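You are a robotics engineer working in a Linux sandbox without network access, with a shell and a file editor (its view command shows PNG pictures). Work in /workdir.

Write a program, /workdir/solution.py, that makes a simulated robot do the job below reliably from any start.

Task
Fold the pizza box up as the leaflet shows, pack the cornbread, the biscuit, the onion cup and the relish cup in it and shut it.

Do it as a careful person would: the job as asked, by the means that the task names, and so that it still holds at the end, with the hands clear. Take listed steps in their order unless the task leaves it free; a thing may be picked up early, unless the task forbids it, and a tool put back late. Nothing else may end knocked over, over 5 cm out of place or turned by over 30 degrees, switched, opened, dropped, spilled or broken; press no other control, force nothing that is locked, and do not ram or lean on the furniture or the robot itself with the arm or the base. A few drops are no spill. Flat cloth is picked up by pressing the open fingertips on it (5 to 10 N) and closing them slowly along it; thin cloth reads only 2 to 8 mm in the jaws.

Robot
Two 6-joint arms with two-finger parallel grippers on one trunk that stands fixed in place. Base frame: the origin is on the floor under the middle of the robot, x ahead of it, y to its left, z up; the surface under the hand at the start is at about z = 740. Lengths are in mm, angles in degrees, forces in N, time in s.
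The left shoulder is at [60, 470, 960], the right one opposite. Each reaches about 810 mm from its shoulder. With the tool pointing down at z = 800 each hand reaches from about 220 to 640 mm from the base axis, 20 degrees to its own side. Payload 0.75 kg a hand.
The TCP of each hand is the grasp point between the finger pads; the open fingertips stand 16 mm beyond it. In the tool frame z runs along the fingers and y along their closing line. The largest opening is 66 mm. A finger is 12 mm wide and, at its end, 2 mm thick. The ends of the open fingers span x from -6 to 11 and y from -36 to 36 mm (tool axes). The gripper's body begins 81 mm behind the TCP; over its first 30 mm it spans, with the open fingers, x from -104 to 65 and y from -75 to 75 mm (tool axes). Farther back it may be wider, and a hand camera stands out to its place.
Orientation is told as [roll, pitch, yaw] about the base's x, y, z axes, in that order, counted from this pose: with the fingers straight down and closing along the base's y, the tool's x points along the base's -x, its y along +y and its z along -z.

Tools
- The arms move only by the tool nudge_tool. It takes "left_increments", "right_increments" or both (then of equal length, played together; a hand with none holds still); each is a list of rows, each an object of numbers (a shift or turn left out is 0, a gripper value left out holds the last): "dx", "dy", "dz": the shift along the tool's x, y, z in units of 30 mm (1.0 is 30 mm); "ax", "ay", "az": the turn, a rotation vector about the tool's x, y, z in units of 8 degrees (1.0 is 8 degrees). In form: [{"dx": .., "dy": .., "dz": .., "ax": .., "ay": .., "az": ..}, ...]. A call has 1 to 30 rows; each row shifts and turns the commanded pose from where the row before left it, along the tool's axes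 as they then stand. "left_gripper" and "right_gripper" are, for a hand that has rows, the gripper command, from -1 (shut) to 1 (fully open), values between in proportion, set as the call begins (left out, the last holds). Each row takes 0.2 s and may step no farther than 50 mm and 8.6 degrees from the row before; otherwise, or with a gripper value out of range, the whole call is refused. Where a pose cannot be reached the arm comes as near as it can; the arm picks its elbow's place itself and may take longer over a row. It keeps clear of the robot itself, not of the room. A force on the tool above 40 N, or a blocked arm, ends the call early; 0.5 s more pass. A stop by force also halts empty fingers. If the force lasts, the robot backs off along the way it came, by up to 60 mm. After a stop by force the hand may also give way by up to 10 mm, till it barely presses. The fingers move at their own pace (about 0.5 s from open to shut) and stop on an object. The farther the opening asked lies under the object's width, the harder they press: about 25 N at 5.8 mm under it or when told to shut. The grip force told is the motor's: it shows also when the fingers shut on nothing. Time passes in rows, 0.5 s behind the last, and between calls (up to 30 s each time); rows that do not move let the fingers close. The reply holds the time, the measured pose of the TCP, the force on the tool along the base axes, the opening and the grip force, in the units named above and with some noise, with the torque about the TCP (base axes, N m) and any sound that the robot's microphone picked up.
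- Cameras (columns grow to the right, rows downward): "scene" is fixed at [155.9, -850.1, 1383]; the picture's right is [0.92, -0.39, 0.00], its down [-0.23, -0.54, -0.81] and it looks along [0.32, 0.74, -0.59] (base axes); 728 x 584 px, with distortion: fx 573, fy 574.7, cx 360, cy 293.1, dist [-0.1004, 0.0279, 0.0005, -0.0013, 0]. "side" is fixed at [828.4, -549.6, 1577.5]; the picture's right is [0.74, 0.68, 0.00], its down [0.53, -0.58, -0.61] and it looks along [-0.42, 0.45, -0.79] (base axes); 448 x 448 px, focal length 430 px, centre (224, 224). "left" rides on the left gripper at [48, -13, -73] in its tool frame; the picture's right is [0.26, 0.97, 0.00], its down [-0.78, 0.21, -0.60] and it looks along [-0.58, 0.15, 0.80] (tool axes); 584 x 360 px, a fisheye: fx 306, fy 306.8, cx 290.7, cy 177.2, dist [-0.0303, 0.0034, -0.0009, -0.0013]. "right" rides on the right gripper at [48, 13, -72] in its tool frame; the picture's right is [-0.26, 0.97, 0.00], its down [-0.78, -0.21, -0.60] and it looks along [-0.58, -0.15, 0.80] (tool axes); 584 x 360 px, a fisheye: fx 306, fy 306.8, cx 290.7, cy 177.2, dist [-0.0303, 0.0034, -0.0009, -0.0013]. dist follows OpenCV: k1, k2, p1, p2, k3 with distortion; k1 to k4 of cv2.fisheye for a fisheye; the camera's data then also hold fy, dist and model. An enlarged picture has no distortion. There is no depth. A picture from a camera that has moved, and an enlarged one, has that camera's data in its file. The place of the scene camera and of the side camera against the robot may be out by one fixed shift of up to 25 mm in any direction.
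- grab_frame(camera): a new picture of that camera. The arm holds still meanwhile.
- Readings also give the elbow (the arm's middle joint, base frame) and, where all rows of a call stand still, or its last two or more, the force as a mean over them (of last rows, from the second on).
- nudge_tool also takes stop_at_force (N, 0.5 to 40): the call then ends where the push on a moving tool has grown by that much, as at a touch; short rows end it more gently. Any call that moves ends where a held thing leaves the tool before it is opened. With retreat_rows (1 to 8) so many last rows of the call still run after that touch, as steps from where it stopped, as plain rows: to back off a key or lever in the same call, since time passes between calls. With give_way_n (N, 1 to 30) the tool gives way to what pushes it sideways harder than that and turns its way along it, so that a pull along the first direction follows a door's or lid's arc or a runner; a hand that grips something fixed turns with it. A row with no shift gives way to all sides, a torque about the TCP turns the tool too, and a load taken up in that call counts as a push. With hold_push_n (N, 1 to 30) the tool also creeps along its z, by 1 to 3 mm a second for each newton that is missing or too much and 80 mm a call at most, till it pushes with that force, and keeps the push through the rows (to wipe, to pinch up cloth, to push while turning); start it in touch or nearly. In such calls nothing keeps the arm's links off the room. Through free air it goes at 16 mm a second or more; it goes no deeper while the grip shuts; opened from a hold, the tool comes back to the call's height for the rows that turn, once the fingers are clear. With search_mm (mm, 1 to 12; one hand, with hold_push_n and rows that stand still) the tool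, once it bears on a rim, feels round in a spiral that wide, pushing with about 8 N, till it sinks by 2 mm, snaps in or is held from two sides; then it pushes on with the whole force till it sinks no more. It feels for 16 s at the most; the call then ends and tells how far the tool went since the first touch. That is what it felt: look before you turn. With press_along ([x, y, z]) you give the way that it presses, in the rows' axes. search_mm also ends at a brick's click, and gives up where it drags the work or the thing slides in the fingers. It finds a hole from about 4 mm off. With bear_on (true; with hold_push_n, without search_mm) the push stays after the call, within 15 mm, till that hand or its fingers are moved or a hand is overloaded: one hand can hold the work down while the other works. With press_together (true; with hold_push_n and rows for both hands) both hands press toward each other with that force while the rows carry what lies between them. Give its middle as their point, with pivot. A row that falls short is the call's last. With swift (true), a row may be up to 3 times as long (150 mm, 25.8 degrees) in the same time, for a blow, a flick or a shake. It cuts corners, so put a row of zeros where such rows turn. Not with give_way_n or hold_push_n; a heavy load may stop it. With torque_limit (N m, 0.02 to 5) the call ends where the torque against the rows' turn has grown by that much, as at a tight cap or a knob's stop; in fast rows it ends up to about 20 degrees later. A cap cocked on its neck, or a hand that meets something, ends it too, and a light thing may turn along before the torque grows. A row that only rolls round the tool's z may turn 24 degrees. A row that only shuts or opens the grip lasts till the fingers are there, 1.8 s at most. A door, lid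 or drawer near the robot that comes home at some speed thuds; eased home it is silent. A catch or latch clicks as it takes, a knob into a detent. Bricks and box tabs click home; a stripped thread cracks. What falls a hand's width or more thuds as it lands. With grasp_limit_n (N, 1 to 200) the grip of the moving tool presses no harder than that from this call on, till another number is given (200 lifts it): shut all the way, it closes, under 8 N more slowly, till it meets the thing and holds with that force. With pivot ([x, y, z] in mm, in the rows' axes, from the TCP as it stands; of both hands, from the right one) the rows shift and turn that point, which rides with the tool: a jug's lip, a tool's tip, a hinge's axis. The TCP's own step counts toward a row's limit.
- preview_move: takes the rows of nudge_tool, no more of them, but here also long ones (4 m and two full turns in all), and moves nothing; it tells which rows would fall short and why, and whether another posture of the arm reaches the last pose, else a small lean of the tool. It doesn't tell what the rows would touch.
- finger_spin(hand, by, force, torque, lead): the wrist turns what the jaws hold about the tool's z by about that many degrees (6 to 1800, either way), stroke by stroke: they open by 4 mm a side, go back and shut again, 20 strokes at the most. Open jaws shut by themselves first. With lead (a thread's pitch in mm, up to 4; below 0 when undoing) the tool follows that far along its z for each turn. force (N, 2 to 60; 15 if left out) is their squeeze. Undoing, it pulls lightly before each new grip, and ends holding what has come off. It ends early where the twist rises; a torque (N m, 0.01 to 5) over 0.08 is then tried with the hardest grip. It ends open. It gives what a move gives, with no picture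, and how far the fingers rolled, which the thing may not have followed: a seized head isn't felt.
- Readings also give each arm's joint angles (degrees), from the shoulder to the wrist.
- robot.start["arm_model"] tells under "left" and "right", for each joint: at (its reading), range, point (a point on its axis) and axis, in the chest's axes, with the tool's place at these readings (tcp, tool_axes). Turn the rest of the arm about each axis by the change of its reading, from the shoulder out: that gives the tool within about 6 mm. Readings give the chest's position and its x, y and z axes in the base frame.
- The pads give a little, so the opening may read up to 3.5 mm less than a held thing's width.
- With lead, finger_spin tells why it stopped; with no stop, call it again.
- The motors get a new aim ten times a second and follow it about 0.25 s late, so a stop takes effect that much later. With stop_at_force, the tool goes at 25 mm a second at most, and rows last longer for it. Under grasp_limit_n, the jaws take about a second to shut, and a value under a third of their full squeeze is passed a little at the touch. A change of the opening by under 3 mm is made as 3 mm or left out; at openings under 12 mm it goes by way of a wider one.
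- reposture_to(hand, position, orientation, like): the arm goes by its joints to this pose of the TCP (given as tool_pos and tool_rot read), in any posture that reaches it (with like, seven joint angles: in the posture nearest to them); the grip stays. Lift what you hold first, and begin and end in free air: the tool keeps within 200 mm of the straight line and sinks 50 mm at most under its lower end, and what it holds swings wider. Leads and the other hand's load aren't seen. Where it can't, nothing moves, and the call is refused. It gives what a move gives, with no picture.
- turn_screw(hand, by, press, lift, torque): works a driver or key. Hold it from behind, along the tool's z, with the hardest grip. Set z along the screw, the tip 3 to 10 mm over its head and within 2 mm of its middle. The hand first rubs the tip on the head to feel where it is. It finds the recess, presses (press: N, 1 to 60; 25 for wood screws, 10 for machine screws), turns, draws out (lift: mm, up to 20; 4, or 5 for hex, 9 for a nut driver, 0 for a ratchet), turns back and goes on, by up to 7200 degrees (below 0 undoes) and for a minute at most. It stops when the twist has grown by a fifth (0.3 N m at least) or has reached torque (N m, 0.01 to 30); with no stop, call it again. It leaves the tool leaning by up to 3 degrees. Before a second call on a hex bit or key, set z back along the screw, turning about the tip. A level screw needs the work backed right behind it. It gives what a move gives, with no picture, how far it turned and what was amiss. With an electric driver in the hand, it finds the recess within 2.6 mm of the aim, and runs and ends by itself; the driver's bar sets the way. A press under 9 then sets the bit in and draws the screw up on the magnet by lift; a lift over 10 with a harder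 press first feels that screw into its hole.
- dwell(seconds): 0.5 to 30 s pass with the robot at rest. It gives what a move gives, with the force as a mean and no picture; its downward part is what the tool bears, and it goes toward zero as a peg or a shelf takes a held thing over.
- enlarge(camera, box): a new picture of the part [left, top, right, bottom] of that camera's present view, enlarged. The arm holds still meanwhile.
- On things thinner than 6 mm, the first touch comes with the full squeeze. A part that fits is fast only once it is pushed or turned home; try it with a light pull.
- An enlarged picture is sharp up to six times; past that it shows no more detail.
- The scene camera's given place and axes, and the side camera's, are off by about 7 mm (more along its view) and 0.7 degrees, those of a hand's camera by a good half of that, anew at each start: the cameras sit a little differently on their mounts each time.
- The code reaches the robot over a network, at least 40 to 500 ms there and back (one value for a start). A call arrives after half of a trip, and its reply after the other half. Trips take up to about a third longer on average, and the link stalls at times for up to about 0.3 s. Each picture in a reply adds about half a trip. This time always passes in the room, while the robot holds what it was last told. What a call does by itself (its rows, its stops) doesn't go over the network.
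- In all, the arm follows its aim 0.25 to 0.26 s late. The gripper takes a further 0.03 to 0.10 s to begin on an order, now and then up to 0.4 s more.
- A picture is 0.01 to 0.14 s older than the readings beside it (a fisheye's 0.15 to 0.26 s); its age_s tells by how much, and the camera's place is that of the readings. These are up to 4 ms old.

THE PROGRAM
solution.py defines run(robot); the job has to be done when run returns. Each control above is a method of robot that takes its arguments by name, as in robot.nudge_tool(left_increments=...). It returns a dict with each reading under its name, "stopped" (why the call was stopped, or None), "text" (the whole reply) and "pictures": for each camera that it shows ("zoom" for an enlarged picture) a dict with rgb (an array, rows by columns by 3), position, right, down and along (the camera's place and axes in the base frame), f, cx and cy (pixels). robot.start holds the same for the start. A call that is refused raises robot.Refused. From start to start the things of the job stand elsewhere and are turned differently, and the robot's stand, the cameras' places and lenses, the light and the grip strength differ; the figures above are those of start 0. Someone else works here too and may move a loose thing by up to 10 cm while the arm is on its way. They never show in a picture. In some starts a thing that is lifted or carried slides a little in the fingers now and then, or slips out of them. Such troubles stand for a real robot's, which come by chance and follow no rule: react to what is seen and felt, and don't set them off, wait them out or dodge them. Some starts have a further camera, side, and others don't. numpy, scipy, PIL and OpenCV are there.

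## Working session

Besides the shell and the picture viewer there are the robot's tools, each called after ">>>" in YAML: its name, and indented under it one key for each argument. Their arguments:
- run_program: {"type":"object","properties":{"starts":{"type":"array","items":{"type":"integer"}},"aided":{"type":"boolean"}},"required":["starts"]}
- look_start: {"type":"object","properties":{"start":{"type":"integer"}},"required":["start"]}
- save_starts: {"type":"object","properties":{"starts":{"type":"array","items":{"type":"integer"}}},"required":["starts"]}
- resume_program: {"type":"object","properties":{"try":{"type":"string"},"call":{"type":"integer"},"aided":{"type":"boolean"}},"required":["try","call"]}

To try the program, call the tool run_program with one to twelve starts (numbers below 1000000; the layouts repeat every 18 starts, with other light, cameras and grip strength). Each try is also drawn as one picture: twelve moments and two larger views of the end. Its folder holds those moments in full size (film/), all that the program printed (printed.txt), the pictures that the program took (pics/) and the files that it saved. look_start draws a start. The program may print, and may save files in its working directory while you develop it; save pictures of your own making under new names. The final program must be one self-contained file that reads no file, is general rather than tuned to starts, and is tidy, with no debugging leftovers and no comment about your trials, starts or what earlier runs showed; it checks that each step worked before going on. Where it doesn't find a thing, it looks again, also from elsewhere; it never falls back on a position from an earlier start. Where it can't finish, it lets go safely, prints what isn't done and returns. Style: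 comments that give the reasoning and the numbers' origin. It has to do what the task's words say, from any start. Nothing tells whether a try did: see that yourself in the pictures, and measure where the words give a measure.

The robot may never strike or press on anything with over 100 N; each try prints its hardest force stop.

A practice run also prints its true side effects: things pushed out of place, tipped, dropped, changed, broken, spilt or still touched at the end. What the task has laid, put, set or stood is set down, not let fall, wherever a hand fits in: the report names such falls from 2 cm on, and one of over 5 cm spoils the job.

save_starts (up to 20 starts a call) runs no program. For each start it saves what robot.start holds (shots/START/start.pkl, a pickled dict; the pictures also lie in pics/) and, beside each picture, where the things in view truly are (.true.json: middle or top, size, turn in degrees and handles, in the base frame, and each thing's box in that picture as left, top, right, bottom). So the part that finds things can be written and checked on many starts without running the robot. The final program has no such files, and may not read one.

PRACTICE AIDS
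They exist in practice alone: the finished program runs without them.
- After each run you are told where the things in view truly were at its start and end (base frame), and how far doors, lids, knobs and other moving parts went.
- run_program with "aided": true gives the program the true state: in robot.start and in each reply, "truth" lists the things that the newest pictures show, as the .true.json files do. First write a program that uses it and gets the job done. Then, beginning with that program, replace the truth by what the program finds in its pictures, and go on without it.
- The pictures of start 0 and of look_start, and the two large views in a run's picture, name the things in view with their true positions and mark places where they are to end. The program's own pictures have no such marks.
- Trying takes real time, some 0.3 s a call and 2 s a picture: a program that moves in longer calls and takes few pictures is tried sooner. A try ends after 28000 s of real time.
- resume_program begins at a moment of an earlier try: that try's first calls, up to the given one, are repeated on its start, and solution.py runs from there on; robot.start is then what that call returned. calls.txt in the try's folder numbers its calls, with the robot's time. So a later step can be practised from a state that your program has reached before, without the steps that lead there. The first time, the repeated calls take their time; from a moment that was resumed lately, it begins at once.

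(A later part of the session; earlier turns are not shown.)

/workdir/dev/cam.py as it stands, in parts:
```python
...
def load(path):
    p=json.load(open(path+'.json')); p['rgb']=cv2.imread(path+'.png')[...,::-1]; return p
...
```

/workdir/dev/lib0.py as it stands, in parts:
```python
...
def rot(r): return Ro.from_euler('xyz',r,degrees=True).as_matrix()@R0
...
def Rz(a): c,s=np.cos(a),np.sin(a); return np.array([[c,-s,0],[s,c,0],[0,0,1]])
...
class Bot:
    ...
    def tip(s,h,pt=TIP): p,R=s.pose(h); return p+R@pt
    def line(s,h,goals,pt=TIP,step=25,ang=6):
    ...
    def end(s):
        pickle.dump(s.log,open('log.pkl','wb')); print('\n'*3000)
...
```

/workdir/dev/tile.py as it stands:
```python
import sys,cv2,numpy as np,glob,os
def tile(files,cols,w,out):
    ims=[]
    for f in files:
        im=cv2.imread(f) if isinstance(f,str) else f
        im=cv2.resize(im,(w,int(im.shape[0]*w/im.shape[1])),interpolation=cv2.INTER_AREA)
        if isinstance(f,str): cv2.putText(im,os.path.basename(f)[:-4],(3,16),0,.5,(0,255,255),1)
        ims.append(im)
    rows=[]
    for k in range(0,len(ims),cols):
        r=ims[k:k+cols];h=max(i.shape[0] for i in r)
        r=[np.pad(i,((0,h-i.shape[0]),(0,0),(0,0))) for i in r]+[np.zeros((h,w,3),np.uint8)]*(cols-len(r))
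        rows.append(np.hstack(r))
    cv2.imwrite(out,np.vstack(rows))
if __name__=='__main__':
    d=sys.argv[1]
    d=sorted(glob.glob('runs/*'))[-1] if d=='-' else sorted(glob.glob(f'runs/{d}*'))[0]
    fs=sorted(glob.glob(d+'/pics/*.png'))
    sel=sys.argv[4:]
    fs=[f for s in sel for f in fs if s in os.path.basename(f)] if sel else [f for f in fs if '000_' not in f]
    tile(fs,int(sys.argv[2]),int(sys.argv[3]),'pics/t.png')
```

View /workdir/pics/t.png

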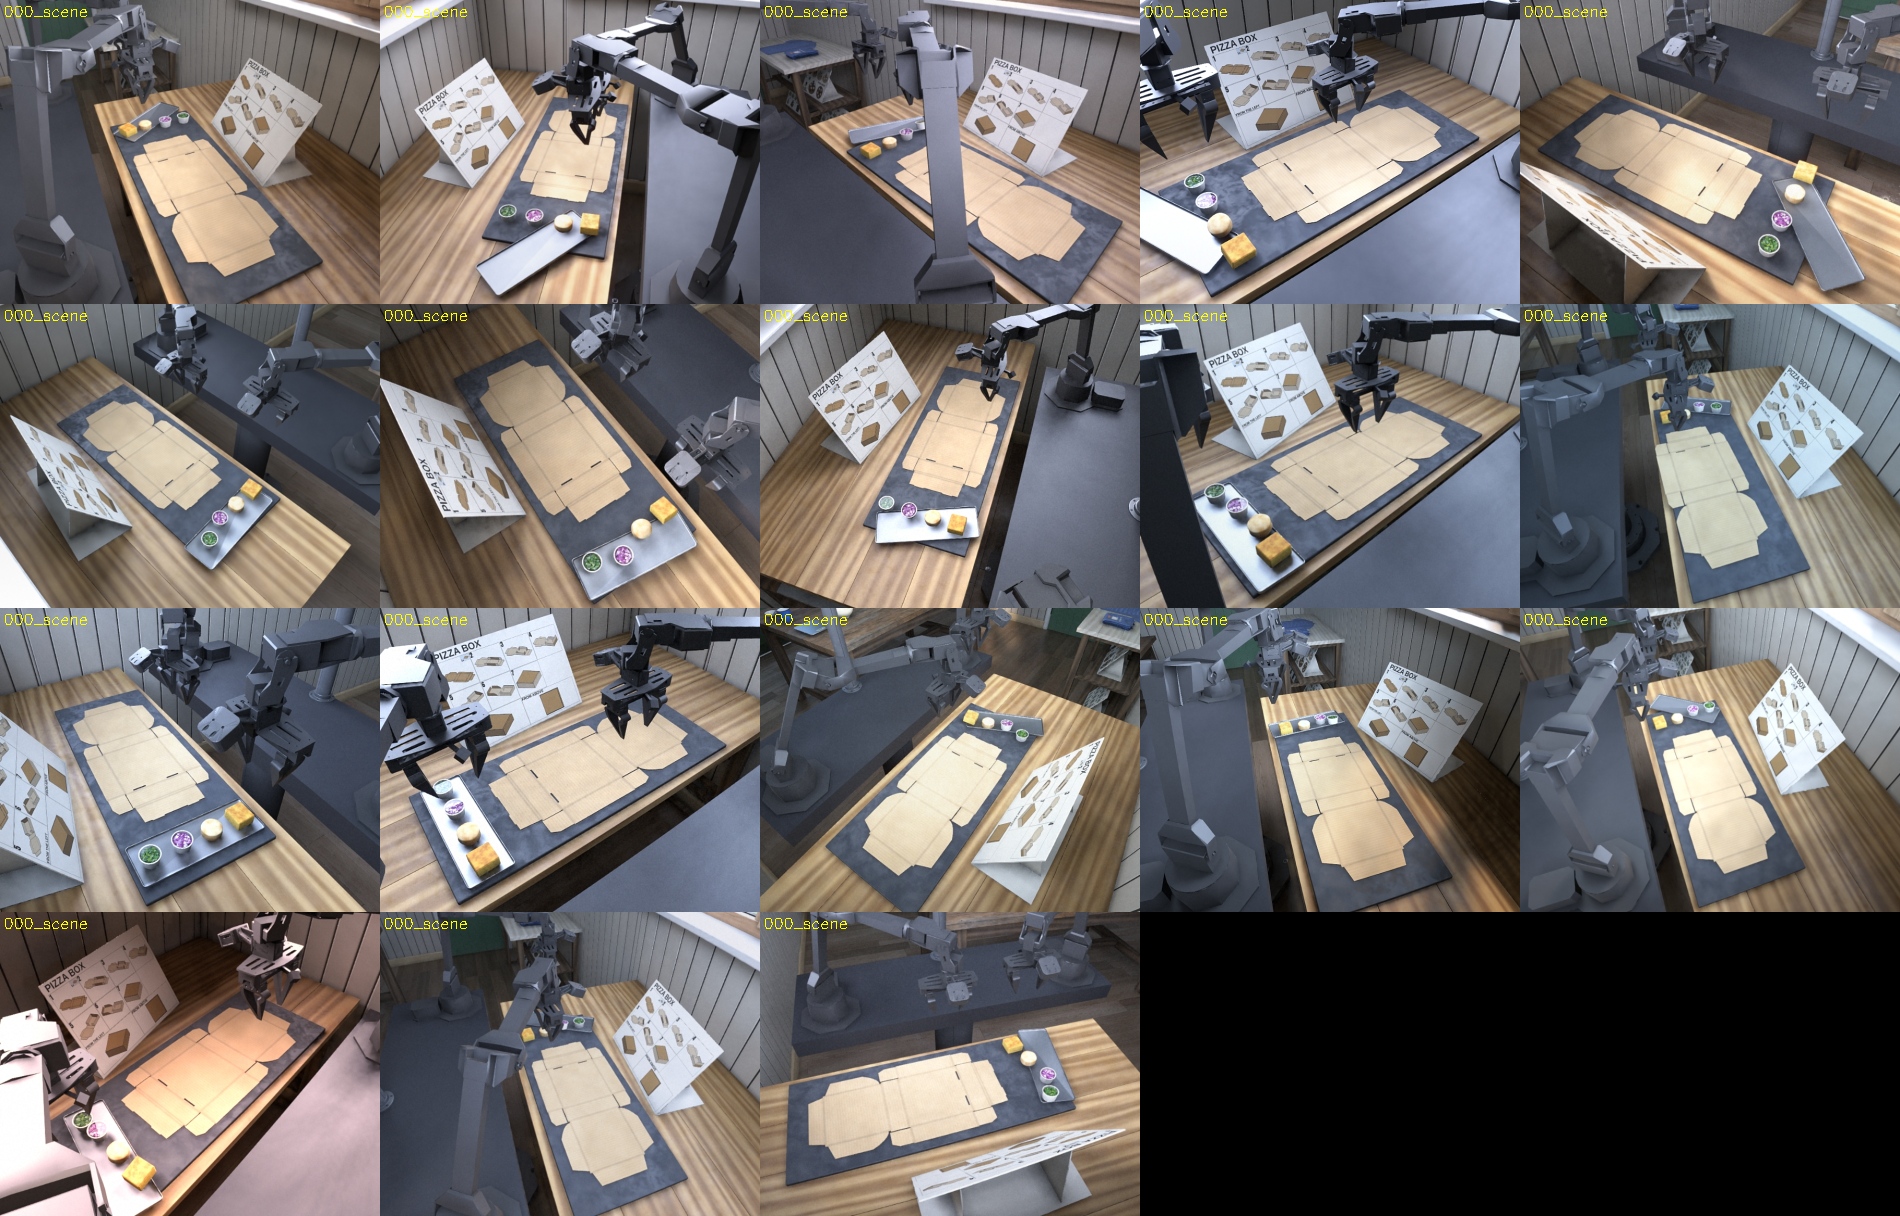

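```bash
cd /workdir; ls runs/*/pics/*_left.png runs/*/pics/*_right.png | grep -v 000_ | grep -v runs/005 | head -40; cat runs/005_start0/pics/012_right.json; python3 - <<'E'
import sys,glob;sys.path.insert(0,'dev')
from tile import tile
f=sorted(glob.glob('runs/005_start*/pics/*t.png'))
tile(f[::10],3,584,'pics/t.png')
import pickle
s=pickle.load(open('shots/3/start.pkl','rb'))
print(s.keys());print(s['arm_model']['left']);print({k:v for k,v in s['pictures']['left'].items() if k!='rgb'})
for n in range(18):
    s=pickle.load(open(f'shots/{n}/start.pkl','rb'));print(n,s['chest position'],s['chest axes'][0],s['left_tool_pos'],s['left_tool_rot'],s['right_tool_pos'],'side' in s['pictures'])
E
python3 dev/cal2.py | cut -c1-220
```

```text
runs/003_start0/pics/009_right.png
runs/004_start0/pics/005_right.png
runs/004_start0/pics/008_right.png
runs/004_start0/pics/064_right.png
runs/006_start0/pics/009_right.png
runs/006_start0/pics/016_right.png
runs/006_start0/pics/025_right.png
runs/007_start0/pics/009_right.png
runs/007_start0/pics/016_right.png
runs/007_start0/pics/025_right.png
runs/008_start0/pics/020_right.png
runs/008_start0/pics/029_right.png
runs/009_start0/pics/038_right.png
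runs/009_start0/pics/047_right.png
runs/010_start0/pics/012_left.png
runs/010_start0/pics/023_left.png
runs/011_start0/pics/015_right.png
{"position": [337.8, -91.7, 864.4], "right": [-0.0225, 0.951, -0.3084], "down": [0.437, 0.2868, 0.8526], "along": [0.8992, -0.1156, -0.4219], "f": 306.0, "cx": 290.7, "cy": 177.2, "fy": 306.8, "dist": [-0.0303, 0.0034, -0.0009, -0.0013], "model": "fisheye", "age_s": 0.207}dict_keys(['stopped', 'text', 'clock', 'left_tool_pos', 'left_tool_rot', 'left_contact_force', 'left_torque', 'left_opening', 'left_grasp_force', 'left_joint angles', 'left_elbow', 'right_tool_pos', 'right_tool_rot', 'right_contact_force', 'right_torque', 'right_opening', 'right_grasp_force', 'right_joint angles', 'right_elbow', 'chest position', 'chest axes', 'pictures', 'arm_model'])
{'at': [40.97, 9.34, 0.0, 79.84, 0.09, 92.11, 40.86], 'range': [[-175.0, 175.0], [-104.0, 70.0], [0.0, 0.0], [2.0, 178.0], [-175.0, 175.0], [-105.0, 126.0], [-175.0, 175.0]], 'point': [[60.0, 470.0, -48.0], [60.0, 470.0, 0.0], [60.0, 470.0, 0.0], [141.1, 399.5, 286.4], [292.1, 268.4, 289.2], [367.6, 202.8, 290.7], [365.7, 204.3, 185.9]], 'axis': [[0.0, 0.0, -1.0], [0.6557, 0.755, 0.0], [0.0, 0.0, 0.0], [0.6557, 0.755, 0.0], [-0.7549, 0.6556, -0.0144], [0.6557, 0.755, -0.0015], [0.0179, -0.0136, 0.9997]], 'slides': [False, False, False, False, False, False, False], 'tcp': [364.1, 205.6, 91.0], 'tool_axes': [[-0.9999, 0.0011, 0.0172], [0.0013, 0.9999, 0.0135], [-0.0171, 0.0136, -0.9998]]}
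{'position': array([ 316.5,  190.8, 1123.5]), 'right': array([-0.2557,  0.9666,  0.0168]), 'down': array([0.7852, 0.1975, 0.5869]), 'along': array([ 0.564 ,  0.1633, -0.8095]), 'f': 306.0, 'cx': 290.7, 'cy': 177.2, 'fy': 306.8, 'dist': array([-0.0303,  0.0034, -0.0009, -0.0013]), 'model': 'fisheye', 'age_s': 0.224}
0 [-0.0, 0.1, 959.9] [1.0, 0.0004, 0.0] [367.0, 200.6, 1024.4] [0.8, 0.9, -0.1] [331.9, -118.9, 1041.0] True
1 [0.1, -0.0, 959.9] [1.0, 0.0, 0.0] [345.6, 235.4, 1076.0] [0.8, 1.0, -0.2] [346.7, -58.5, 981.6] True
2 [-0.1, 0.1, 960.0] [1.0, 0.0004, 0.0] [412.3, 292.6, 1007.6] [0.5, 1.2, 0.0] [346.5, -60.5, 1019.1] True
3 [0.1, -0.0, 959.8] [1.0, 0.0, 0.0] [364.2, 205.7, 1051.0] [0.8, 1.0, -0.1] [389.1, -148.8, 956.1] True
4 [-0.1, 0.1, 960.0] [1.0, 0.0, 0.0] [372.7, 189.3, 1012.8] [0.9, 0.9, -0.2] [372.7, -186.7, 985.9] True
5 [-0.1, -0.1, 960.1] [1.0, 0.0004, 0.0] [347.0, 233.7, 1070.4] [0.7, 0.9, -0.1] [341.2, -88.0, 986.9] True
6 [-0.0, -0.0, 960.1] [1.0, 0.0, 0.0] [321.5, 146.7, 1011.9] [1.0, 0.8, -0.3] [321.7, -145.1, 1046.7] True
7 [-0.2, 0.2, 960.0] [1.0, 0.0, 0.0] [301.2, 740.0, 1012.1] [-1.1, 1.1, 0.2] [324.2, -141.6, 1056.9] True
8 [-0.0, -0.0, 959.9] [1.0, 0.0004, 0.0] [483.6, 331.8, 977.4] [0.5, 1.2, -0.1] [350.4, -23.0, 954.8] True
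9 [0.1, 0.0, 959.8] [1.0, 0.0, 0.0] [336.4, 108.9, 1035.2] [1.0, 0.8, -0.2] [380.5, -170.5, 979.0] True
10 [0.1, 0.1, 959.9] [1.0, 0.0004, 0.0] [399.9, 331.2, 1026.3] [0.4, 1.0, -0.1] [349.7, -34.0, 976.6] True
11 [0.1, -0.2, 960.0] [1.0, 0.0, 0.0] [365.2, 293.8, 1039.1] [0.6, 0.9, -0.1] [343.5, -76.3, 987.4] True
12 [0.1, 0.2, 959.9] [1.0, 0.0004, 0.0] [298.7, 190.7, 1083.0] [0.9, 0.7, -0.1] [347.5, -55.7, 997.1] True
13 [0.1, 0.0, 959.8] [1.0, 0.0, 0.0] [322.2, 145.0, 1018.8] [0.9, 0.8, -0.2] [274.9, -87.6, 1057.4] True
14 [-0.1, 0.0, 960.0] [1.0, 0.0, 0.0] [329.9, 127.3, 1046.7] [1.0, 0.8, -0.3] [261.1, -124.5, 1077.8] True
15 [-0.0, 0.1, 960.0] [1.0, 0.0, 0.0] [400.6, 306.3, 990.7] [0.5, 1.0, -0.1] [276.0, -85.2, 1066.8] True
16 [0.1, 0.1, 960.1] [1.0, 0.0, 0.0] [449.2, 347.7, 1019.7] [0.4, 1.2, -0.1] [350.3, -28.6, 1001.8] True
17 [-0.0, 0.0, 959.9] [1.0, 0.0004, 0.0] [333.9, 115.1, 1017.9] [1.0, 0.9, -0.2] [331.8, -119.3, 985.7] True
['j', 'c']
0 l 11 chi 1.19 rms [2.8 1.7 1.9 0.3 0.2 0.4] [-0.8  0.4 -0.9  2.2  0.7 -1.7  1.5 -1.6 -4.9 -0.2 -0.1 -0.4]
0 r 12 chi 0.95 rms [1.2 0.9 1.1 0.1 0.3 0.1] [ 0.4 -0.3  0.3 -0.8 -0.7 -0.8 -5.   4.   2.7 -0.   0.1 -0.3]
1 l 11 chi 1.36 rms [1.  1.2 0.8 0.1 0.3 0.2] [ 1.3 -1.1  1.1 -4.2 -1.   0.8  6.8  0.3 -3.1 -0.1 -0.4  0.2]
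1 r 4 chi 1.72 rms [2.1 1.1 1.5 0.1 0.3 0.2] [ 0.3  0.8 -0.9 -1.9  2.2 -1.3 -5.1 -6.   0.9 -0.1  0.1 -0.2]
2 l 11 chi 0.92 rms [1.2 0.9 0.9 0.1 0.3 0.1] [ 0.4 -0.4  1.  -1.4 -1.4 -1.2 -1.4 -0.3 -2.  -0.3 -0.  -0.3]
2 r 13 chi 1.35 rms [1.1 1.9 1.3 0.2 0.2 0.2] [-0.3 -0.5  0.9  1.3 -1.9 -0.4 -5.1  1.2  5.8  0.4  0.2 -0.2]
['j', 'c', 'b']
0 l 11 chi 0.98 rms [2.7 1.6 1.9 0.3 0.2 0.4]
0 r 12 chi 0.79 rms [1.1 0.6 1.  0.1 0.2 0.1]
1 l 11 chi 1.03 rms [1.  0.8 0.9 0.1 0.3 0.1]
1 r 4 chi 0.97 rms [1.1 0.5 0.7 0.1 0.3 0.1]
2 l 11 chi 0.85 rms [1.3 0.8 0.8 0.1 0.3 0.1]
2 r 13 chi 0.92 rms [1.  1.4 0.8 0.2 0.2 0.2]
['j', 'c', 'g']
0 l 11 chi 1.12 rms [2.8 1.6 2.  0.3 0.2 0.4]
0 r 12 chi 0.80 rms [1.2 1.  1.  0.1 0.2 0.1]
1 l 11 chi 1.27 rms [1.  1.2 0.7 0.2 0.3 0.2]
1 r 4 chi 1.42 rms [2.  0.8 1.3 0.1 0.3 0.1]
2 l 11 chi 0.81 rms [1.3 0.9 0.8 0.1 0.3 0.1]
2 r 13 chi 1.07 rms [1.  1.9 0.8 0.3 0.2 0.2]
['j', 'c', 's']
0 l 11 chi 1.06 rms [2.8 1.6 1.9 0.3 0.2 0.4]
0 r 12 chi 0.88 rms [1.2 0.7 1.  0.1 0.2 0.1]
1 l 11 chi 1.28 rms [1.  1.2 0.8 0.1 0.3 0.2]
1 r 4 chi 1.41 rms [2.2 1.  1.6 0.2 0.4 0.2]
2 l 11 chi 0.80 rms [1.2 0.9 0.8 0.1 0.3 0.1]
2 r 13 chi 1.24 rms [1.1 1.7 1.  0.3 0.2 0.2]
['j', 'c', 's', 'g']
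0 l 11 chi 1.01 rms [2.7 1.6 1.9 0.3 0.2 0.4] [-0.8  0.  -0.2  2.2  0.8 -1.8  1.5 -1.6 -4.9 -0.2 -0.1 -0.4  0.   0.  -0.2  0.1  0.1  0.4 -0.   0.  -0.1 -0.2 -0.1  0. ]
0 r 12 chi 0.74 rms [1.2 0.9 0.9 0.1 0.2 0.1] [ 0.4 -0.3  0.5 -0.9 -0.7 -0.8 -5.2  3.6  2.6 -0.   0.  -0.3 -0.  -0.3  0.5  0.1  0.1 -0.3  0.   0.1 -0.2 -0.3 -0.2 -0. ]
1 l 11 chi 1.21 rms [1.  1.1 0.7 0.1 0.3 0.2] [ 1.3 -0.7  0.2 -4.2 -1.   0.9  6.7  0.4 -3.1 -0.1 -0.4  0.2  0.  -0.7  0.2  0.   0.  -0.3  0.   0.   0.2 -0.2 -0.4 -0. ]
1 r 4 chi 1.24 rms [2.1 0.7 1.5 0.1 0.4 0.2] [ 0.4  0.6 -0.2 -1.7  2.2 -1.4 -2.7 -5.8  1.5 -0.1  0.5 -0.2 -0.   0.6 -0.2  0.1 -0.1  1.2  0.  -0.  -0.3 -1.2  0.2  0.1]
2 l 11 chi 0.75 rms [1.2 0.9 0.8 0.1 0.3 0.1] [ 0.4 -0.3  0.4 -1.4 -1.3 -1.2 -1.3 -0.3 -2.3 -0.3 -0.  -0.3 -0.  -0.3  0.4  0.  -0.1  0.3  0.   0.   0.1 -0.1 -0.3  0. ]
2 r 13 chi 0.95 rms [1.  1.7 0.6 0.2 0.2 0.2] [-0.2 -0.6  0.8  1.3 -2.1 -0.3 -5.4  0.7  5.5  0.3  0.1 -0.1  0.  -0.6  0.8  0.2  0.  -0.6  0.   0.1 -0.1 -0.7 -0.2 -0. ]
```

View /workdir/pics/t.png

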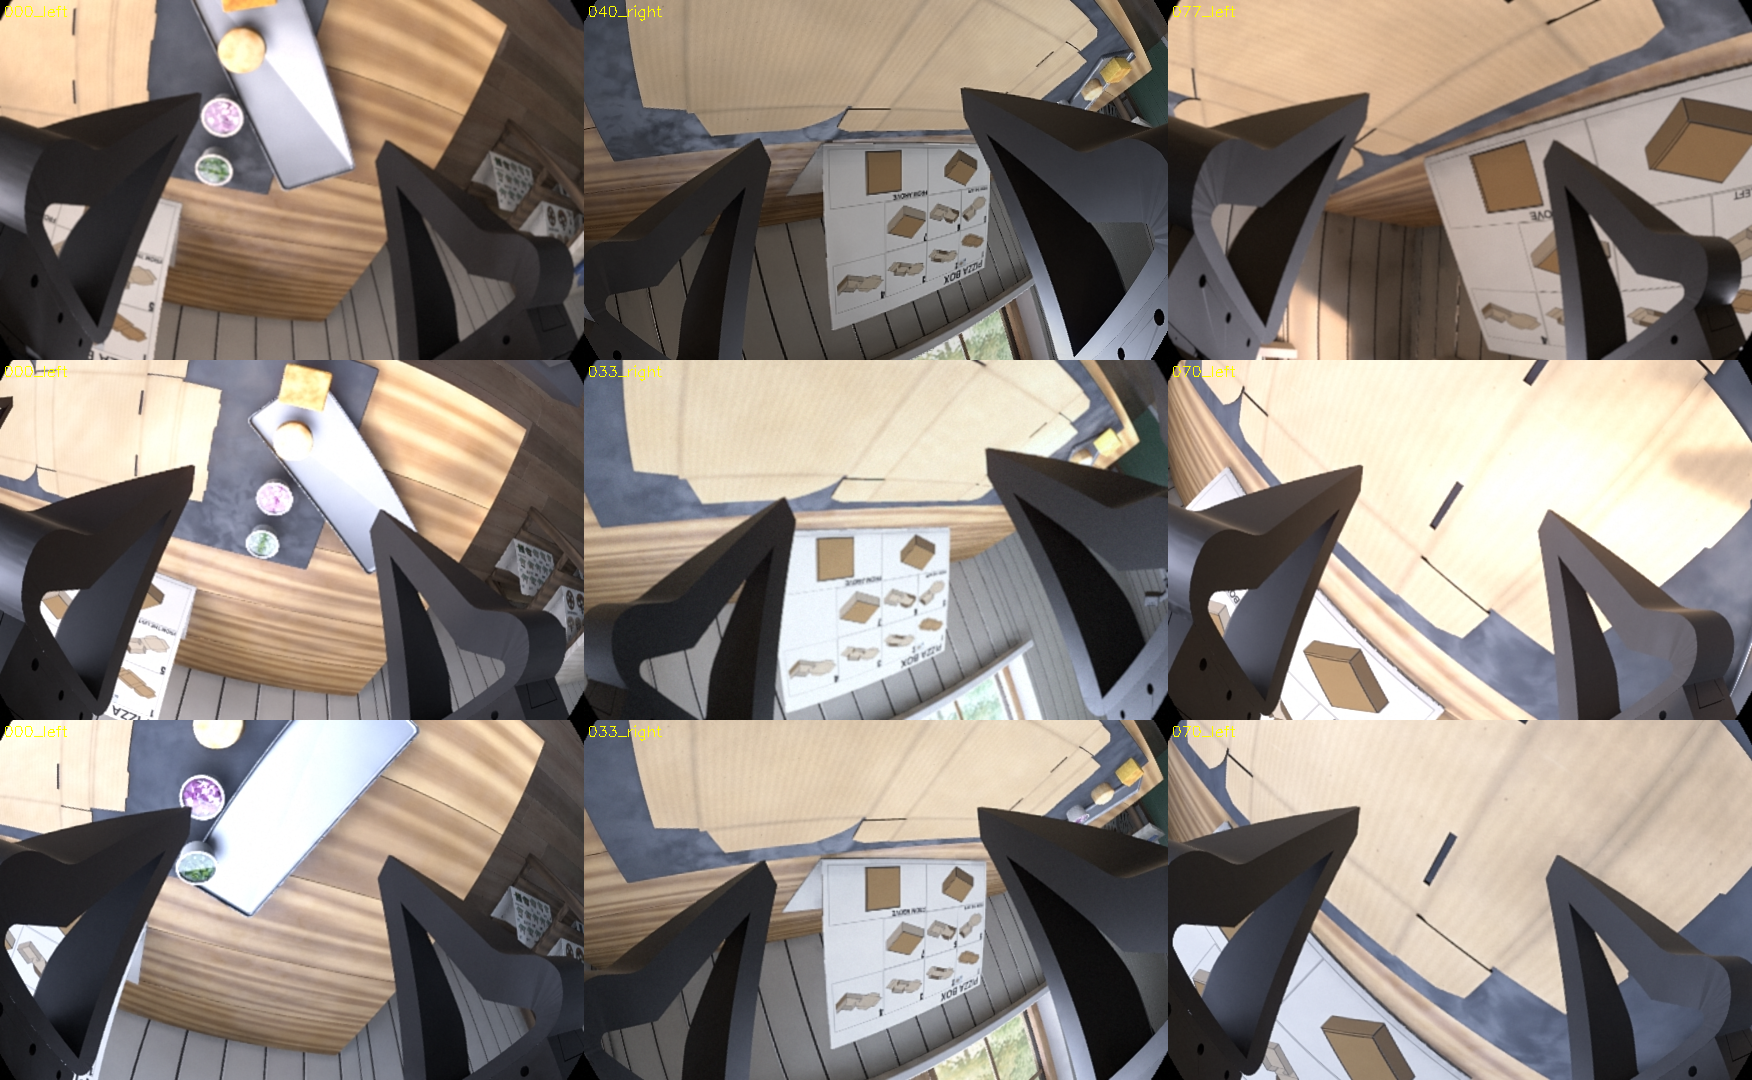

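```bash
cd /workdir && df -h . | tail -1; du -sh runs; python3 - <<'E'
import sys,json,pickle,glob;sys.path.insert(0,'dev')
from lib0 import *
for n in range(18):
    T={}
    for f in glob.glob(f'shots/{n}/pics/*.true.json'):
        for t in json.load(open(f))['things']: T[t['name']]=t
    s=pickle.load(open(f'shots/{n}/start.pkl','rb'));R=rot(s['left_tool_rot']);p=s['pictures']['left']
    b=T['pizza box'];B=T['black packing board'];P=T['sheet pan']
    c=np.array([[i*P['size'][0]/2,j*P['size'][1]/2,0] for i in(-1,1) for j in(-1,1)])@Rz(np.radians(P['yaw'])).T+P['centre']
    print(n,b['centre'][:2],b['yaw'],'board',B['centre'][:2],B['yaw'],'pan min y',c[c[:,1].argmin(),:2].round(),[[int(v) for v in T[k]['centre']] for k in('cornbread','biscuit','onion cup','relish cup')],R.T@(p['position']-s['left_tool_pos']),(R.T@p['along']*100))
print(set(T),P,T['cornbread'],[t for k,t in T.items() if 'leaf' in k])
E
```

```text
/dev/vda        252G  1.9G   80G   3% /
394M	runs
0 [452.0, -150.0] -179.0 board [453.0, -171.0] -89.0 pan min y [338.  81.] [[334, 158, 770], [406, 170, 769], [490, 164, 766], [569, 165, 766]] [ 47.7 -12.4 -72. ] [-57.6  15.3  80.3]Traceback (most recent call last):
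  File "<stdin>", line 8, in <module>
KeyError: 'sheet pan'
```

```bash
cd /workdir && python3 - <<'E'
import sys,json,pickle,glob;sys.path.insert(0,'dev')
from lib0 import *
for n in range(18):
    T={}
    for f in glob.glob(f'shots/{n}/pics/*.true.json'):
        for t in json.load(open(f))['things']: T[t['name']]=t
    s=pickle.load(open(f'shots/{n}/start.pkl','rb'));R=rot(s['left_tool_rot']);p=s['pictures']['left']
    b=T['pizza box'];B=T['black packing board'];P=T.get('sheet pan')
    c=np.array([[i*P['size'][0]/2,j*P['size'][1]/2,0] for i in(-1,1) for j in(-1,1)])@Rz(np.radians(P['yaw'])).T+P['centre'] if P else np.zeros((1,3))
    print(n,b['centre'][:2],b['yaw'],'board',B['centre'][:2],B['yaw'],'pan',c[c[:,1].argmin(),:2].round(),[[int(v) for v in T[k]['centre']] for k in('cornbread','biscuit','onion cup','relish cup') if k in T],R.T@(p['position']-s['left_tool_pos']),(R.T@p['along']*100))
print(set(T),P,T['cornbread'],[t for k,t in T.items() if 'leaf' in k])
E
```

```text
0 [452.0, -150.0] -179.0 board [453.0, -171.0] -89.0 pan [338.  81.] [[334, 158, 770], [406, 170, 769], [490, 164, 766], [569, 165, 766]] [ 47.7 -12.4 -72. ] [-57.6  15.3  80.3]
1 [438.0, -76.0] 180.0 board [437.0, -98.0] -90.0 pan [0. 0.] [[323, 236, 776], [397, 241, 769], [481, 237, 766], [560, 236, 766]] [ 47.5 -13.5 -71.9] [-57.7  15.5  80.2]
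2 [446.0, -103.0] -179.0 board [446.0, -125.0] -89.0 pan [599. 194.] [[321, 208, 766], [401, 209, 765], [480, 211, 766], [561, 217, 775]] [ 47.  -12.3 -71.9] [-57.8  15.2  80.2]
3 [449.0, -138.0] 180.0 board [449.0, -160.0] -90.0 pan [0. 0.] [[328, 174, 772], [409, 179, 775], [491, 175, 766], [570, 175, 766]] [ 48.9 -14.  -71.9] [-57.8  15.3  80.2]
4 [494.0, -171.0] -179.0 board [494.0, -193.0] -89.0 pan [416.  67.] [[351, 140, 776], [431, 141, 769], [530, 143, 766], [609, 144, 766]] [ 47.3 -12.9 -71.7] [-57.6  15.2  80.3]
5 [495.0, -56.0] -180.0 board [495.0, -78.0] -90.0 pan [0. 0.] [[378, 256, 773], [455, 257, 769], [534, 258, 770], [609, 285, 770]] [ 48.8 -11.9 -71.9] [-57.6  15.2  80.3]
6 [449.0, -159.0] 179.0 board [448.0, -181.0] -91.0 pan [611. 117.] [[333, 150, 774], [415, 157, 774], [497, 184, 770], [572, 153, 770]] [ 47.3 -13.8 -72.1] [-57.8  15.3  80.1]
7 [445.0, -137.0] 179.0 board [445.0, -159.0] -91.0 pan [0. 0.] [[331, 177, 770], [411, 177, 769], [488, 179, 774], [569, 175, 766]] [ 48.9 -11.8 -72.1] [-57.6  15.4  80.2]
8 [441.0, -55.0] 179.0 board [441.0, -77.0] -91.0 pan [584. 214.] [[326, 259, 770], [399, 245, 773], [476, 254, 770], [553, 269, 770]] [ 48.4 -11.4 -72.1] [-57.7  15.2  80.3]
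9 [450.0, -177.0] -176.0 board [495.0, -208.0] -89.0 pan [0. 0.] [[368, 124, 766], [448, 126, 765], [520, 153, 773], [595, 132, 770]] [ 49.  -13.2 -72.3] [-57.6  15.4  80.3]
10 [447.0, -79.0] 179.0 board [447.0, -100.0] -91.0 pan [613. 177.] [[336, 237, 770], [416, 235, 769], [495, 234, 770], [574, 232, 770]] [ 47.8 -11.8 -71.9] [-57.7  15.3  80.2]
11 [494.0, -31.0] 179.0 board [493.0, -53.0] -91.0 pan [658. 224.] [[381, 284, 770], [461, 283, 769], [540, 281, 770], [619, 280, 770]] [ 49.4 -13.4 -72.1] [-57.7  15.2  80.2]
12 [408.0, -102.0] 180.0 board [408.0, -124.0] -90.0 pan [0. 0.] [[305, 183, 774], [379, 199, 769], [452, 222, 773], [528, 209, 766]] [ 49.  -12.6 -72.2] [-57.7  15.2  80.2]
13 [444.0, -143.0] -180.0 board [444.0, -165.0] -90.0 pan [269. 128.] [[326, 169, 770], [405, 174, 769], [482, 194, 770], [533, 170, 774]] [ 48.6 -11.4 -71.7] [-57.7  15.2  80.2]
14 [441.0, -165.0] 179.0 board [440.0, -187.0] -91.0 pan [547.  69.] [[328, 150, 766], [408, 149, 765], [488, 168, 770], [565, 165, 770]] [ 47.4 -13.8 -72.1] [-57.7  15.3  80.2]
15 [448.0, -87.0] 179.0 board [447.0, -109.0] -91.0 pan [575. 150.] [[340, 233, 774], [417, 227, 769], [493, 226, 770], [543, 232, 770]] [ 47.3 -13.3 -72. ] [-57.7  15.2  80.2]
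16 [447.0, -47.0] -179.0 board [447.0, -69.0] -89.0 pan [596. 199.] [[324, 264, 766], [404, 266, 765], [485, 271, 775], [562, 268, 770]] [ 47.8 -13.3 -71.8] [-57.8  15.3  80.2]
17 [440.0, -195.0] -180.0 board [440.0, -217.0] -90.0 pan [565. 103.] [[319, 116, 766], [399, 137, 775], [483, 164, 770], [550, 137, 773]] [ 47.5 -11.9 -71.9] [-57.8  15.3  80.2]
{'pizza box inside', 'biscuit', 'pizza box', 'relish cup', 'pizza box right side', 'black packing board', 'onion cup', 'pizza box left front ear', 'pizza box back wall', 'cornbread', 'sheet pan', 'pizza box front wall', 'pizza box right back ear', 'pizza box inner wall', 'pizza box right front ear', 'pizza box wall top'} {'name': 'sheet pan', 'centre': [418.0, 188.0, 757.0], 'size': [110.0, 320.0, 10.0], 'yaw': 79.0, 'tilt': 0, 'foot_top_z': [752.0, 762.0], 'box': [236, -44, 446, 210]} {'name': 'cornbread', 'centre': [319.0, 116.0, 766.0], 'size': [55.0, 50.0, 28.0], 'yaw': -88.0, 'tilt': 0, 'foot_top_z': [752.0, 780.0], 'box': [251, -23, 318, 34]} []
```

```bash
mkdir -p /workdir/src && cd /workdir && cat > src/a_base.py <<'E'
"""Fold the pizza box as the leaflet shows, pack the four foods in it and shut it.

Lengths are in mm, angles in degrees (joint angles in radians), forces in N.

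The readings put the fingertips up to a centimetre from where they are, and the
card is 3 mm thick.  So the flat blank first serves as a calibration target for
both arms and all cameras.  After that a hinged model of the box is fitted to
fresh pictures before each step, to aim it, and after it, to check it.
"""
from collections import namedtuple

import cv2
import numpy as np
from scipy.spatial.transform import Rotation


# ---------------------------------------------------------------- geometry

def vec(*values):
    return np.array(values, float)


X, Y, UP = np.eye(3)
ZERO = np.zeros(3)


def cos(degrees):
    return np.cos(np.radians(degrees))


def sin(degrees):
    return np.sin(np.radians(degrees))


def norm(v):
    return np.linalg.norm(v, axis=-1)


def unit(v):
    return v / np.maximum(norm(v), 1e-9)[..., None]


def dot(a, b):
    return (a * b).sum(-1)


def turn(axis, degrees=1.0):
    """Rotation matrix for a turn by length(axis) * degrees about the axis."""
    return cv2.Rodrigues(np.radians(degrees) * np.asarray(axis, float))[0]


def turn_between(a, b):
    """Rotation vector, in the axes a, that takes the axes a to the axes b."""
    return Rotation.from_matrix(a.T @ b).as_rotvec(degrees=True)


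def tool_axes(pointing, closing):
    """Axes of a hand whose fingers point and close along the given ways."""
    z = unit(pointing)
    y = unit(closing - z * (closing @ z))
    return np.stack([np.cross(y, z), y, z], 1)


def steps(first, last, count):
    """Even steps that leave out the first value and end on the last."""
    return np.linspace(first, last, count + 1)[1:]


class StepFailed(Exception):
    """A step did not come out as it should."""


E
cat > src/b_arm.py <<'E'
# -------------------------------------------------------------------- arms

# Shoulders, link lengths and joint ranges are those of robot.start["arm_model"],
# with the upper arm counted as the straight line from shoulder to elbow.
SHOULDER = {"left": vec(60, 470, 960), "right": vec(60, -470, 960)}
UPPER_ARM, FOREARM, HAND = 305.9, 300.0, 199.7
# The ranges, less a margin for calibration and load, and clear of the straight
# elbow and the straight wrist.
JOINT_LOW = np.radians([-170, -60, 22, -168, 12, -168])
JOINT_HIGH = np.radians([170, 77, 160, 168, 121, 168])

# Each joint's stiffness (N m / rad), its sag under the arm's own weight
# (rad / N m) and the lag that friction leaves (rad): commands against readings.
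STIFFNESS = vec(150, 265, 227, 20, 45, 10)
SAG = np.radians([0, 0.12, 0.17, 0.5, 0.5, 0])
FRICTION_LAG = np.radians([0.12, 0.65, 0.5, 0.12, 0.1, 0.25])

OPEN = 66
TIP = vec(2, 0, 16)  # midway between the fingertips, in tool axes

# Rail, motor, camera housing and wrist as blocks (x, y, z ranges in tool axes).
HAND_BLOCKS = [((-20, 20), (-75, 75), (-102, -72)), ((-28, 66), (-30, 30), (-140, -76)),
               ((-108, -25), (-22, 22), (-140, -94)), ((-30, 30), (-35, 35), (-225, -140))]

# Put the hand's `spot` (tool axes) on `point` and have it push there with `force`.
Aim = namedtuple("Aim", "point axes spot force", defaults=(TIP, ZERO))


def links(hand, q):
    """Axis of each joint, a point on each axis, and the tool's axes."""
    axes, place = np.eye(3), SHOULDER[hand]
    ways, places = [], []
    for way, angle, length in zip((UP, Y, Y, UP, Y, UP), q, (0, UPPER_ARM, FOREARM, 0, 0, 0)):
        ways.append(axes @ way)
        places.append(place)
        axes = axes @ turn(way, np.degrees(angle))
        place = place + axes[:, 2] * length
    return np.array(ways), np.array(places), axes


def forward(hand, q):
    _, places, axes = links(hand, q)
    return places[5] + axes[:, 2] * HAND, axes


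def inverse(hand, tcp, axes):
    wrist = tcp - axes[:, 2] * HAND - SHOULDER[hand]
    elbow = np.arccos(np.clip((wrist @ wrist - UPPER_ARM ** 2 - FOREARM ** 2)
                              / (2 * UPPER_ARM * FOREARM), -1, 1))
    waist = np.arctan2(wrist[1], wrist[0])
    shoulder = (np.arctan2(norm(wrist[:2]), wrist[2])
                - np.arctan2(FOREARM * np.sin(elbow), UPPER_ARM + FOREARM * np.cos(elbow)))
    m = (turn(UP, np.degrees(waist)) @ turn(Y, np.degrees(shoulder + elbow))).T @ axes
    return vec(waist, shoulder, elbow, np.arctan2(m[1, 2], m[0, 2]),
               np.arccos(np.clip(m[2, 2], -1, 1)), np.arctan2(m[2, 1], -m[2, 0]))


def own_weight(hand, q):
    """Torque of the arm's weight on each joint (N m); each link weighs about 0.8 kg."""
    ways, places, axes = links(hand, q)
    torque = np.zeros(6)
    for joints, mass, middle in ((2, 0.8, places[1:3].mean(0)), (3, 0.75, places[2:4].mean(0)),
                                 (6, 0.8, places[5] + axes @ vec(-6, 0, 100))):
        torque[:joints] += mass * 9.81e-3 * dot(ways, np.cross(UP, middle - places))[:joints]
    return torque


def finger(axes, way, opening=OPEN, back=0):
    """Spot on the pad of the finger that lies toward `way`, `back` behind its tip.

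    The pads stand 5.5 degrees (a slope of 0.096) apart from the tool's axis."""
    return TIP + vec(0, np.sign(axes[:, 1] @ way) * (opening / 2 + 0.096 * back), -back)


class Arm:
    """One arm, moved by true poses: misreading, sag and friction are made up for."""

    def __init__(self, rig, name):
        self.rig, self.name = rig, name
        self.misreading = np.zeros(12)  # each joint's offset, then its flex per N m
        self.lead = np.zeros(6)
        q = self.read_joints()
        self.sent = forward(name, q - SAG * own_weight(name, q))
        self.rest_here()

    def read_pose(self):
        turned = Rotation.from_euler("xyz", self.rig.reply[self.name + "_tool_rot"], degrees=True)
        return (vec(*self.rig.reply[self.name + "_tool_pos"]),
                turned.as_matrix() @ np.diag([-1.0, 1, -1]))

    def read_joints(self):
        return inverse(self.name, *self.read_pose())

    def joint_error(self, q, misreading=None):
        offset, flex = np.split(self.misreading if misreading is None else misreading, 2)
        return np.radians(offset + flex * own_weight(self.name, q))

    def joints(self):
        q = self.read_joints()
        return q + self.joint_error(q)

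    def where(self, spot=TIP):
        tcp, axes = forward(self.name, self.joints())
        return tcp + axes @ spot

    @property
    def opening(self):
        return self.rig.reply[self.name + "_opening"]

    def rest_here(self):
        self.aim = Aim(self.where(), forward(self.name, self.joints())[1])

    def joints_for(self, aim):
        return inverse(self.name, aim.point - aim.axes @ aim.spot, aim.axes)

    def reaches(self, aim):
        q = self.joints_for(aim)
        return bool(np.all((q > JOINT_LOW) & (q < JOINT_HIGH)))

    def lean(self, aim, about, wish=0):
        """The aim, tilted about an axis by as near to `wish` as the arm can reach."""
        for angle in sorted(range(-56, 57), key=lambda a: abs(a - wish)):
            tilted = aim._replace(axes=turn(about, angle) @ aim.axes)
            if self.reaches(tilted):
                return tilted
        raise StepFailed(f"the {self.name} hand cannot reach {aim.point.round()}")

    def radial(self, point, tilt):
        """Tool axes tilted straight away from the shoulder, as reaches farthest."""
        out = unit((point - SHOULDER[self.name]) * [1, 1, 0])
        return tool_axes(out * sin(tilt) - UP * cos(tilt), np.cross(UP, out))

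    def hulls(self):
        """Corner points of convex pieces that cover the arm, the fingers first."""
        _, places, axes = links(self.name, self.joints())
        gap = self.opening / 2
        pieces = [[(2 + a * half, side * (gap + y), 16 - back) for a in (-1, 1)
                   for back, half, ys in ((-2, 7, (-2, 4)), (70, 30, (4, 34))) for y in ys]
                  for side in (-1, 1)]
        pieces += [[(x, y, z) for x in xs for y in ys for z in zs] for xs, ys, zs in HAND_BLOCKS]
        pieces = [places[5] + (np.array(piece) + UP * HAND) @ axes.T for piece in pieces]
        ball = np.vstack([np.eye(3), -np.eye(3)]) * 70
        return pieces + [np.vstack([a + ball, b + ball]) for a, b in (
            (places[1] - UP * 120, places[1]), places[1:3], places[2:4])]

    def command_for(self, aim):
        """The pose to command so that the soft joints come to rest on the aim."""
        q = self.joints_for(aim)
        self.lead = np.clip(self.lead + 4 * (q - self.joints_for(self.aim)),
                            -FRICTION_LAG, FRICTION_LAG)
        self.aim = aim
        ways, places, _ = links(self.name, q)
        push = np.cross(ways, aim.point - places) @ aim.force / 1000 / STIFFNESS
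        return forward(self.name, q - self.joint_error(q) - SAG * own_weight(self.name, q)
                       + self.lead + push)

    def row_to(self, aim):
        """The next row; what it has beyond a row's limits is left to the rows after it."""
        (tcp, axes), (goal, goal_axes) = self.sent, self.command_for(aim)
        shift, spin = axes.T @ (goal - tcp), turn_between(axes, goal_axes)
        share = 1 / max(1, norm(shift) / 49, norm(spin) / 8.5)
        self.sent = tcp + axes @ shift * share, axes @ turn(spin, share)
        values = np.r_[shift / 30, spin / 8] * share
        return dict(zip(("dx", "dy", "dz", "ax", "ay", "az"), values.tolist()))

    def path(self, aims, step=25):
        """Straight lines through the aims, cut into rows of `step` mm, 7 degrees, 5 N."""
        rows, last = [], self.aim
        for aim in aims:
            start = last.point + last.axes @ (aim.spot - last.spot)
            spin = turn_between(last.axes, aim.axes)
            count = int(np.ceil(max(1, norm(aim.point - start) / step, norm(spin) / 7,
                                    norm(aim.force - last.force) / 5)))
            rows += [Aim(start + (aim.point - start) * k, last.axes @ turn(spin, k), aim.spot,
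                         last.force + (aim.force - last.force) * k) for k in steps(0, 1, count)]
            last = aim
        return rows

    def swing(self, aim):
        """Rows for a long way through free air: by the joints, so that none passes its
        range, but never dipping under the straight line."""
        q0, q1 = self.joints_for(self.aim), self.joints_for(aim)
        z0 = (self.aim.point + self.aim.axes @ (aim.spot - self.aim.spot))[2]
        aims = []
        for k in steps(0, 1, 1 + int(np.degrees(np.abs(q1 - q0).max()) / 12)):
            tcp, axes = forward(self.name, q0 + (q1 - q0) * k)
            point = tcp + axes @ aim.spot
            point[2] = max(point[2], z0 + (aim.point[2] - z0) * k)
            aims.append(Aim(point, axes, aim.spot))
        return self.path(aims, 35)

    def move(self, *aims, step=25, jaws=None, **options):
        self.rig.play({self: self.path(aims, step)}, {self: jaws}, **options)

    def travel(self, aim, jaws=None):
        self.rig.play({self: self.swing(aim)}, {self: jaws})

    def shift(self, by, step=25, jaws=None):
        self.move(self.aim._replace(point=self.aim.point + by), step=step, jaws=jaws)

    def press(self, force):
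        self.move(self.aim._replace(force=force))

    def jaws(self, opening, rows=3, **options):
        self.rig.play({self: [self.aim] * rows}, {self: opening}, **options)


def raised(aim, height):
    return aim._replace(point=aim.point + UP * height, force=ZERO)


class Rig:
    """The robot: both arms, the latest reply, and what has been heard."""

    def __init__(self, robot):
        self.robot, self.reply = robot, robot.start
        self.fixed_cameras = [c for c in ("scene", "side") if c in robot.start["pictures"]]
        self.clicks = 0
        self.arms = {name: Arm(self, name) for name in SHOULDER}

    def call(self, control, **arguments):
        self.reply = getattr(self.robot, control)(**arguments)
        self.clicks += sum(line.count("click") for line in self.reply["text"].split("\n")
                           if line.startswith("heard"))

    def wait(self, seconds):
        self.call("dwell", seconds=seconds)

    def play(self, paths, jaws=None, **options):
        """Run rows for one arm or both together; the shorter path holds its end."""
        count, done = max(map(len, paths.values())), 0
        while done < count:
            rows = range(done, min(count, done + 30))
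            arguments = {arm.name + "_increments": [arm.row_to(path[min(k, len(path) - 1)])
                                                    for k in rows] for arm, path in paths.items()}
            for arm, opening in (jaws or {}).items():
                if opening is not None:
                    arguments[arm.name + "_gripper"] = float(np.clip(opening / OPEN, 0, 1) * 2 - 1)
            self.call("nudge_tool", **arguments, **options)
            stopped = self.reply["stopped"]
            if not stopped and "out of reach" not in self.reply["text"]:
                done = rows.stop
                continue
            for arm in self.arms.values():  # a stop makes the measured pose the commanded one
                arm.sent = arm.read_pose()
            if not stopped or "left the tool" not in stopped:
                for arm in self.arms.values():
                    arm.rest_here()
                raise StepFailed(stopped or "a pose was out of reach")
            # This stop also comes when a pinched panel merely bears on one pad alone.
            # Go on, with both hands' pushes renewed; the steps check their grip themselves.
            done += int(stopped.split("row ")[1].split()[0]) - 1 if "row " in stopped else 0
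            paths = {arm: paths.get(arm, [arm.aim]) for arm in self.arms.values()}


E
grep -rh "left the tool" runs/*/printed.txt | cut -c1-260 | sort | uniq | head -5; grep -rh "out of reach" runs/*/printed.txt | cut -c1-400 | head -3;  grep -rh '!!' runs/*/printed.txt | grep -v "left the tool\|out of reach" | cut -c1-300 | head -12
```

```text
  !! 167 stopped in row 4 (left hand): the held thing left the tool; the commanded pose is now the measured one [] None
  !! 170 stopped in row 4 (left hand): the held thing left the tool; the commanded pose is now the measured one [] None
  !! 56 stopped in row 4 (right hand): the held thing left the tool; the commanded pose is now the measured one [] None
  !! 99 stopped in row 2 (right hand): the held thing left the tool; the commanded pose is now the measured one [] None
right hand out of reach, approached as far as the arm can: row 6 (row 6: joint 5 at its end (1 is at the shoulder); short by 5.0 mm and 2.0 degrees)
  !! 3 None ['left hand out of reach, approached as far as the arm can: row 2 (row 2: joint 2 at its end (1 is at the shoulder); short by 10.0 mm and 0.0 degrees)'] None
  !! 5 None ['left hand out of reach, approached as far as the arm can: row 3 (row 3: joint 2 at its end (1 is at the shoulder); short by 4.0 mm and 1.0 degrees)'] None
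  !! 22 stopped in row 4 (right hand): the force on the tool passed its limit at 49 N (the readings are from after the stop); the commanded pose is now the measured one ['stops so far: 1, the hardest at 49 N', 'stopped in row 4 (right hand): the force on the tool passed its limit at 49 N (the readin
  !! 23 None ['stops so far: 1, the hardest at 49 N'] None
  !! 24 None ['stops so far: 1, the hardest at 49 N'] None
  !! 25 None ['stops so far: 1, the hardest at 49 N'] None
  !! 27 None ['stops so far: 1, the hardest at 49 N'] None
  !! 28 None ['stops so far: 1, the hardest at 49 N'] None
  !! 29 None ['stops so far: 1, the hardest at 49 N'] None
  !! 72 stopped in row 10 (right hand): the arm was blocked; the commanded pose is now the measured one [] None
  !! 101 stopped in row 2 (right hand): the force on the tool passed its limit at 41 N (the readings are from after the stop); the commanded pose is now the measured one [] None
  !! 98 stopped in row 2 (right hand): the force on the tool passed its limit at 40 N (the readings are from after the stop); the commanded pose is now the measured one [] None
  !! 195 stopped in row 1 (right hand): the force on the tool passed its limit at 40 N (the readings are from after the stop) (hand on the other arm); the commanded pose is now the measured one [] None
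  !! 155 stopped in row 6 (right hand): the force on the tool passed its limit at 45 N (the readings are from after the stop); the commanded pose is now the measured one [] None
```

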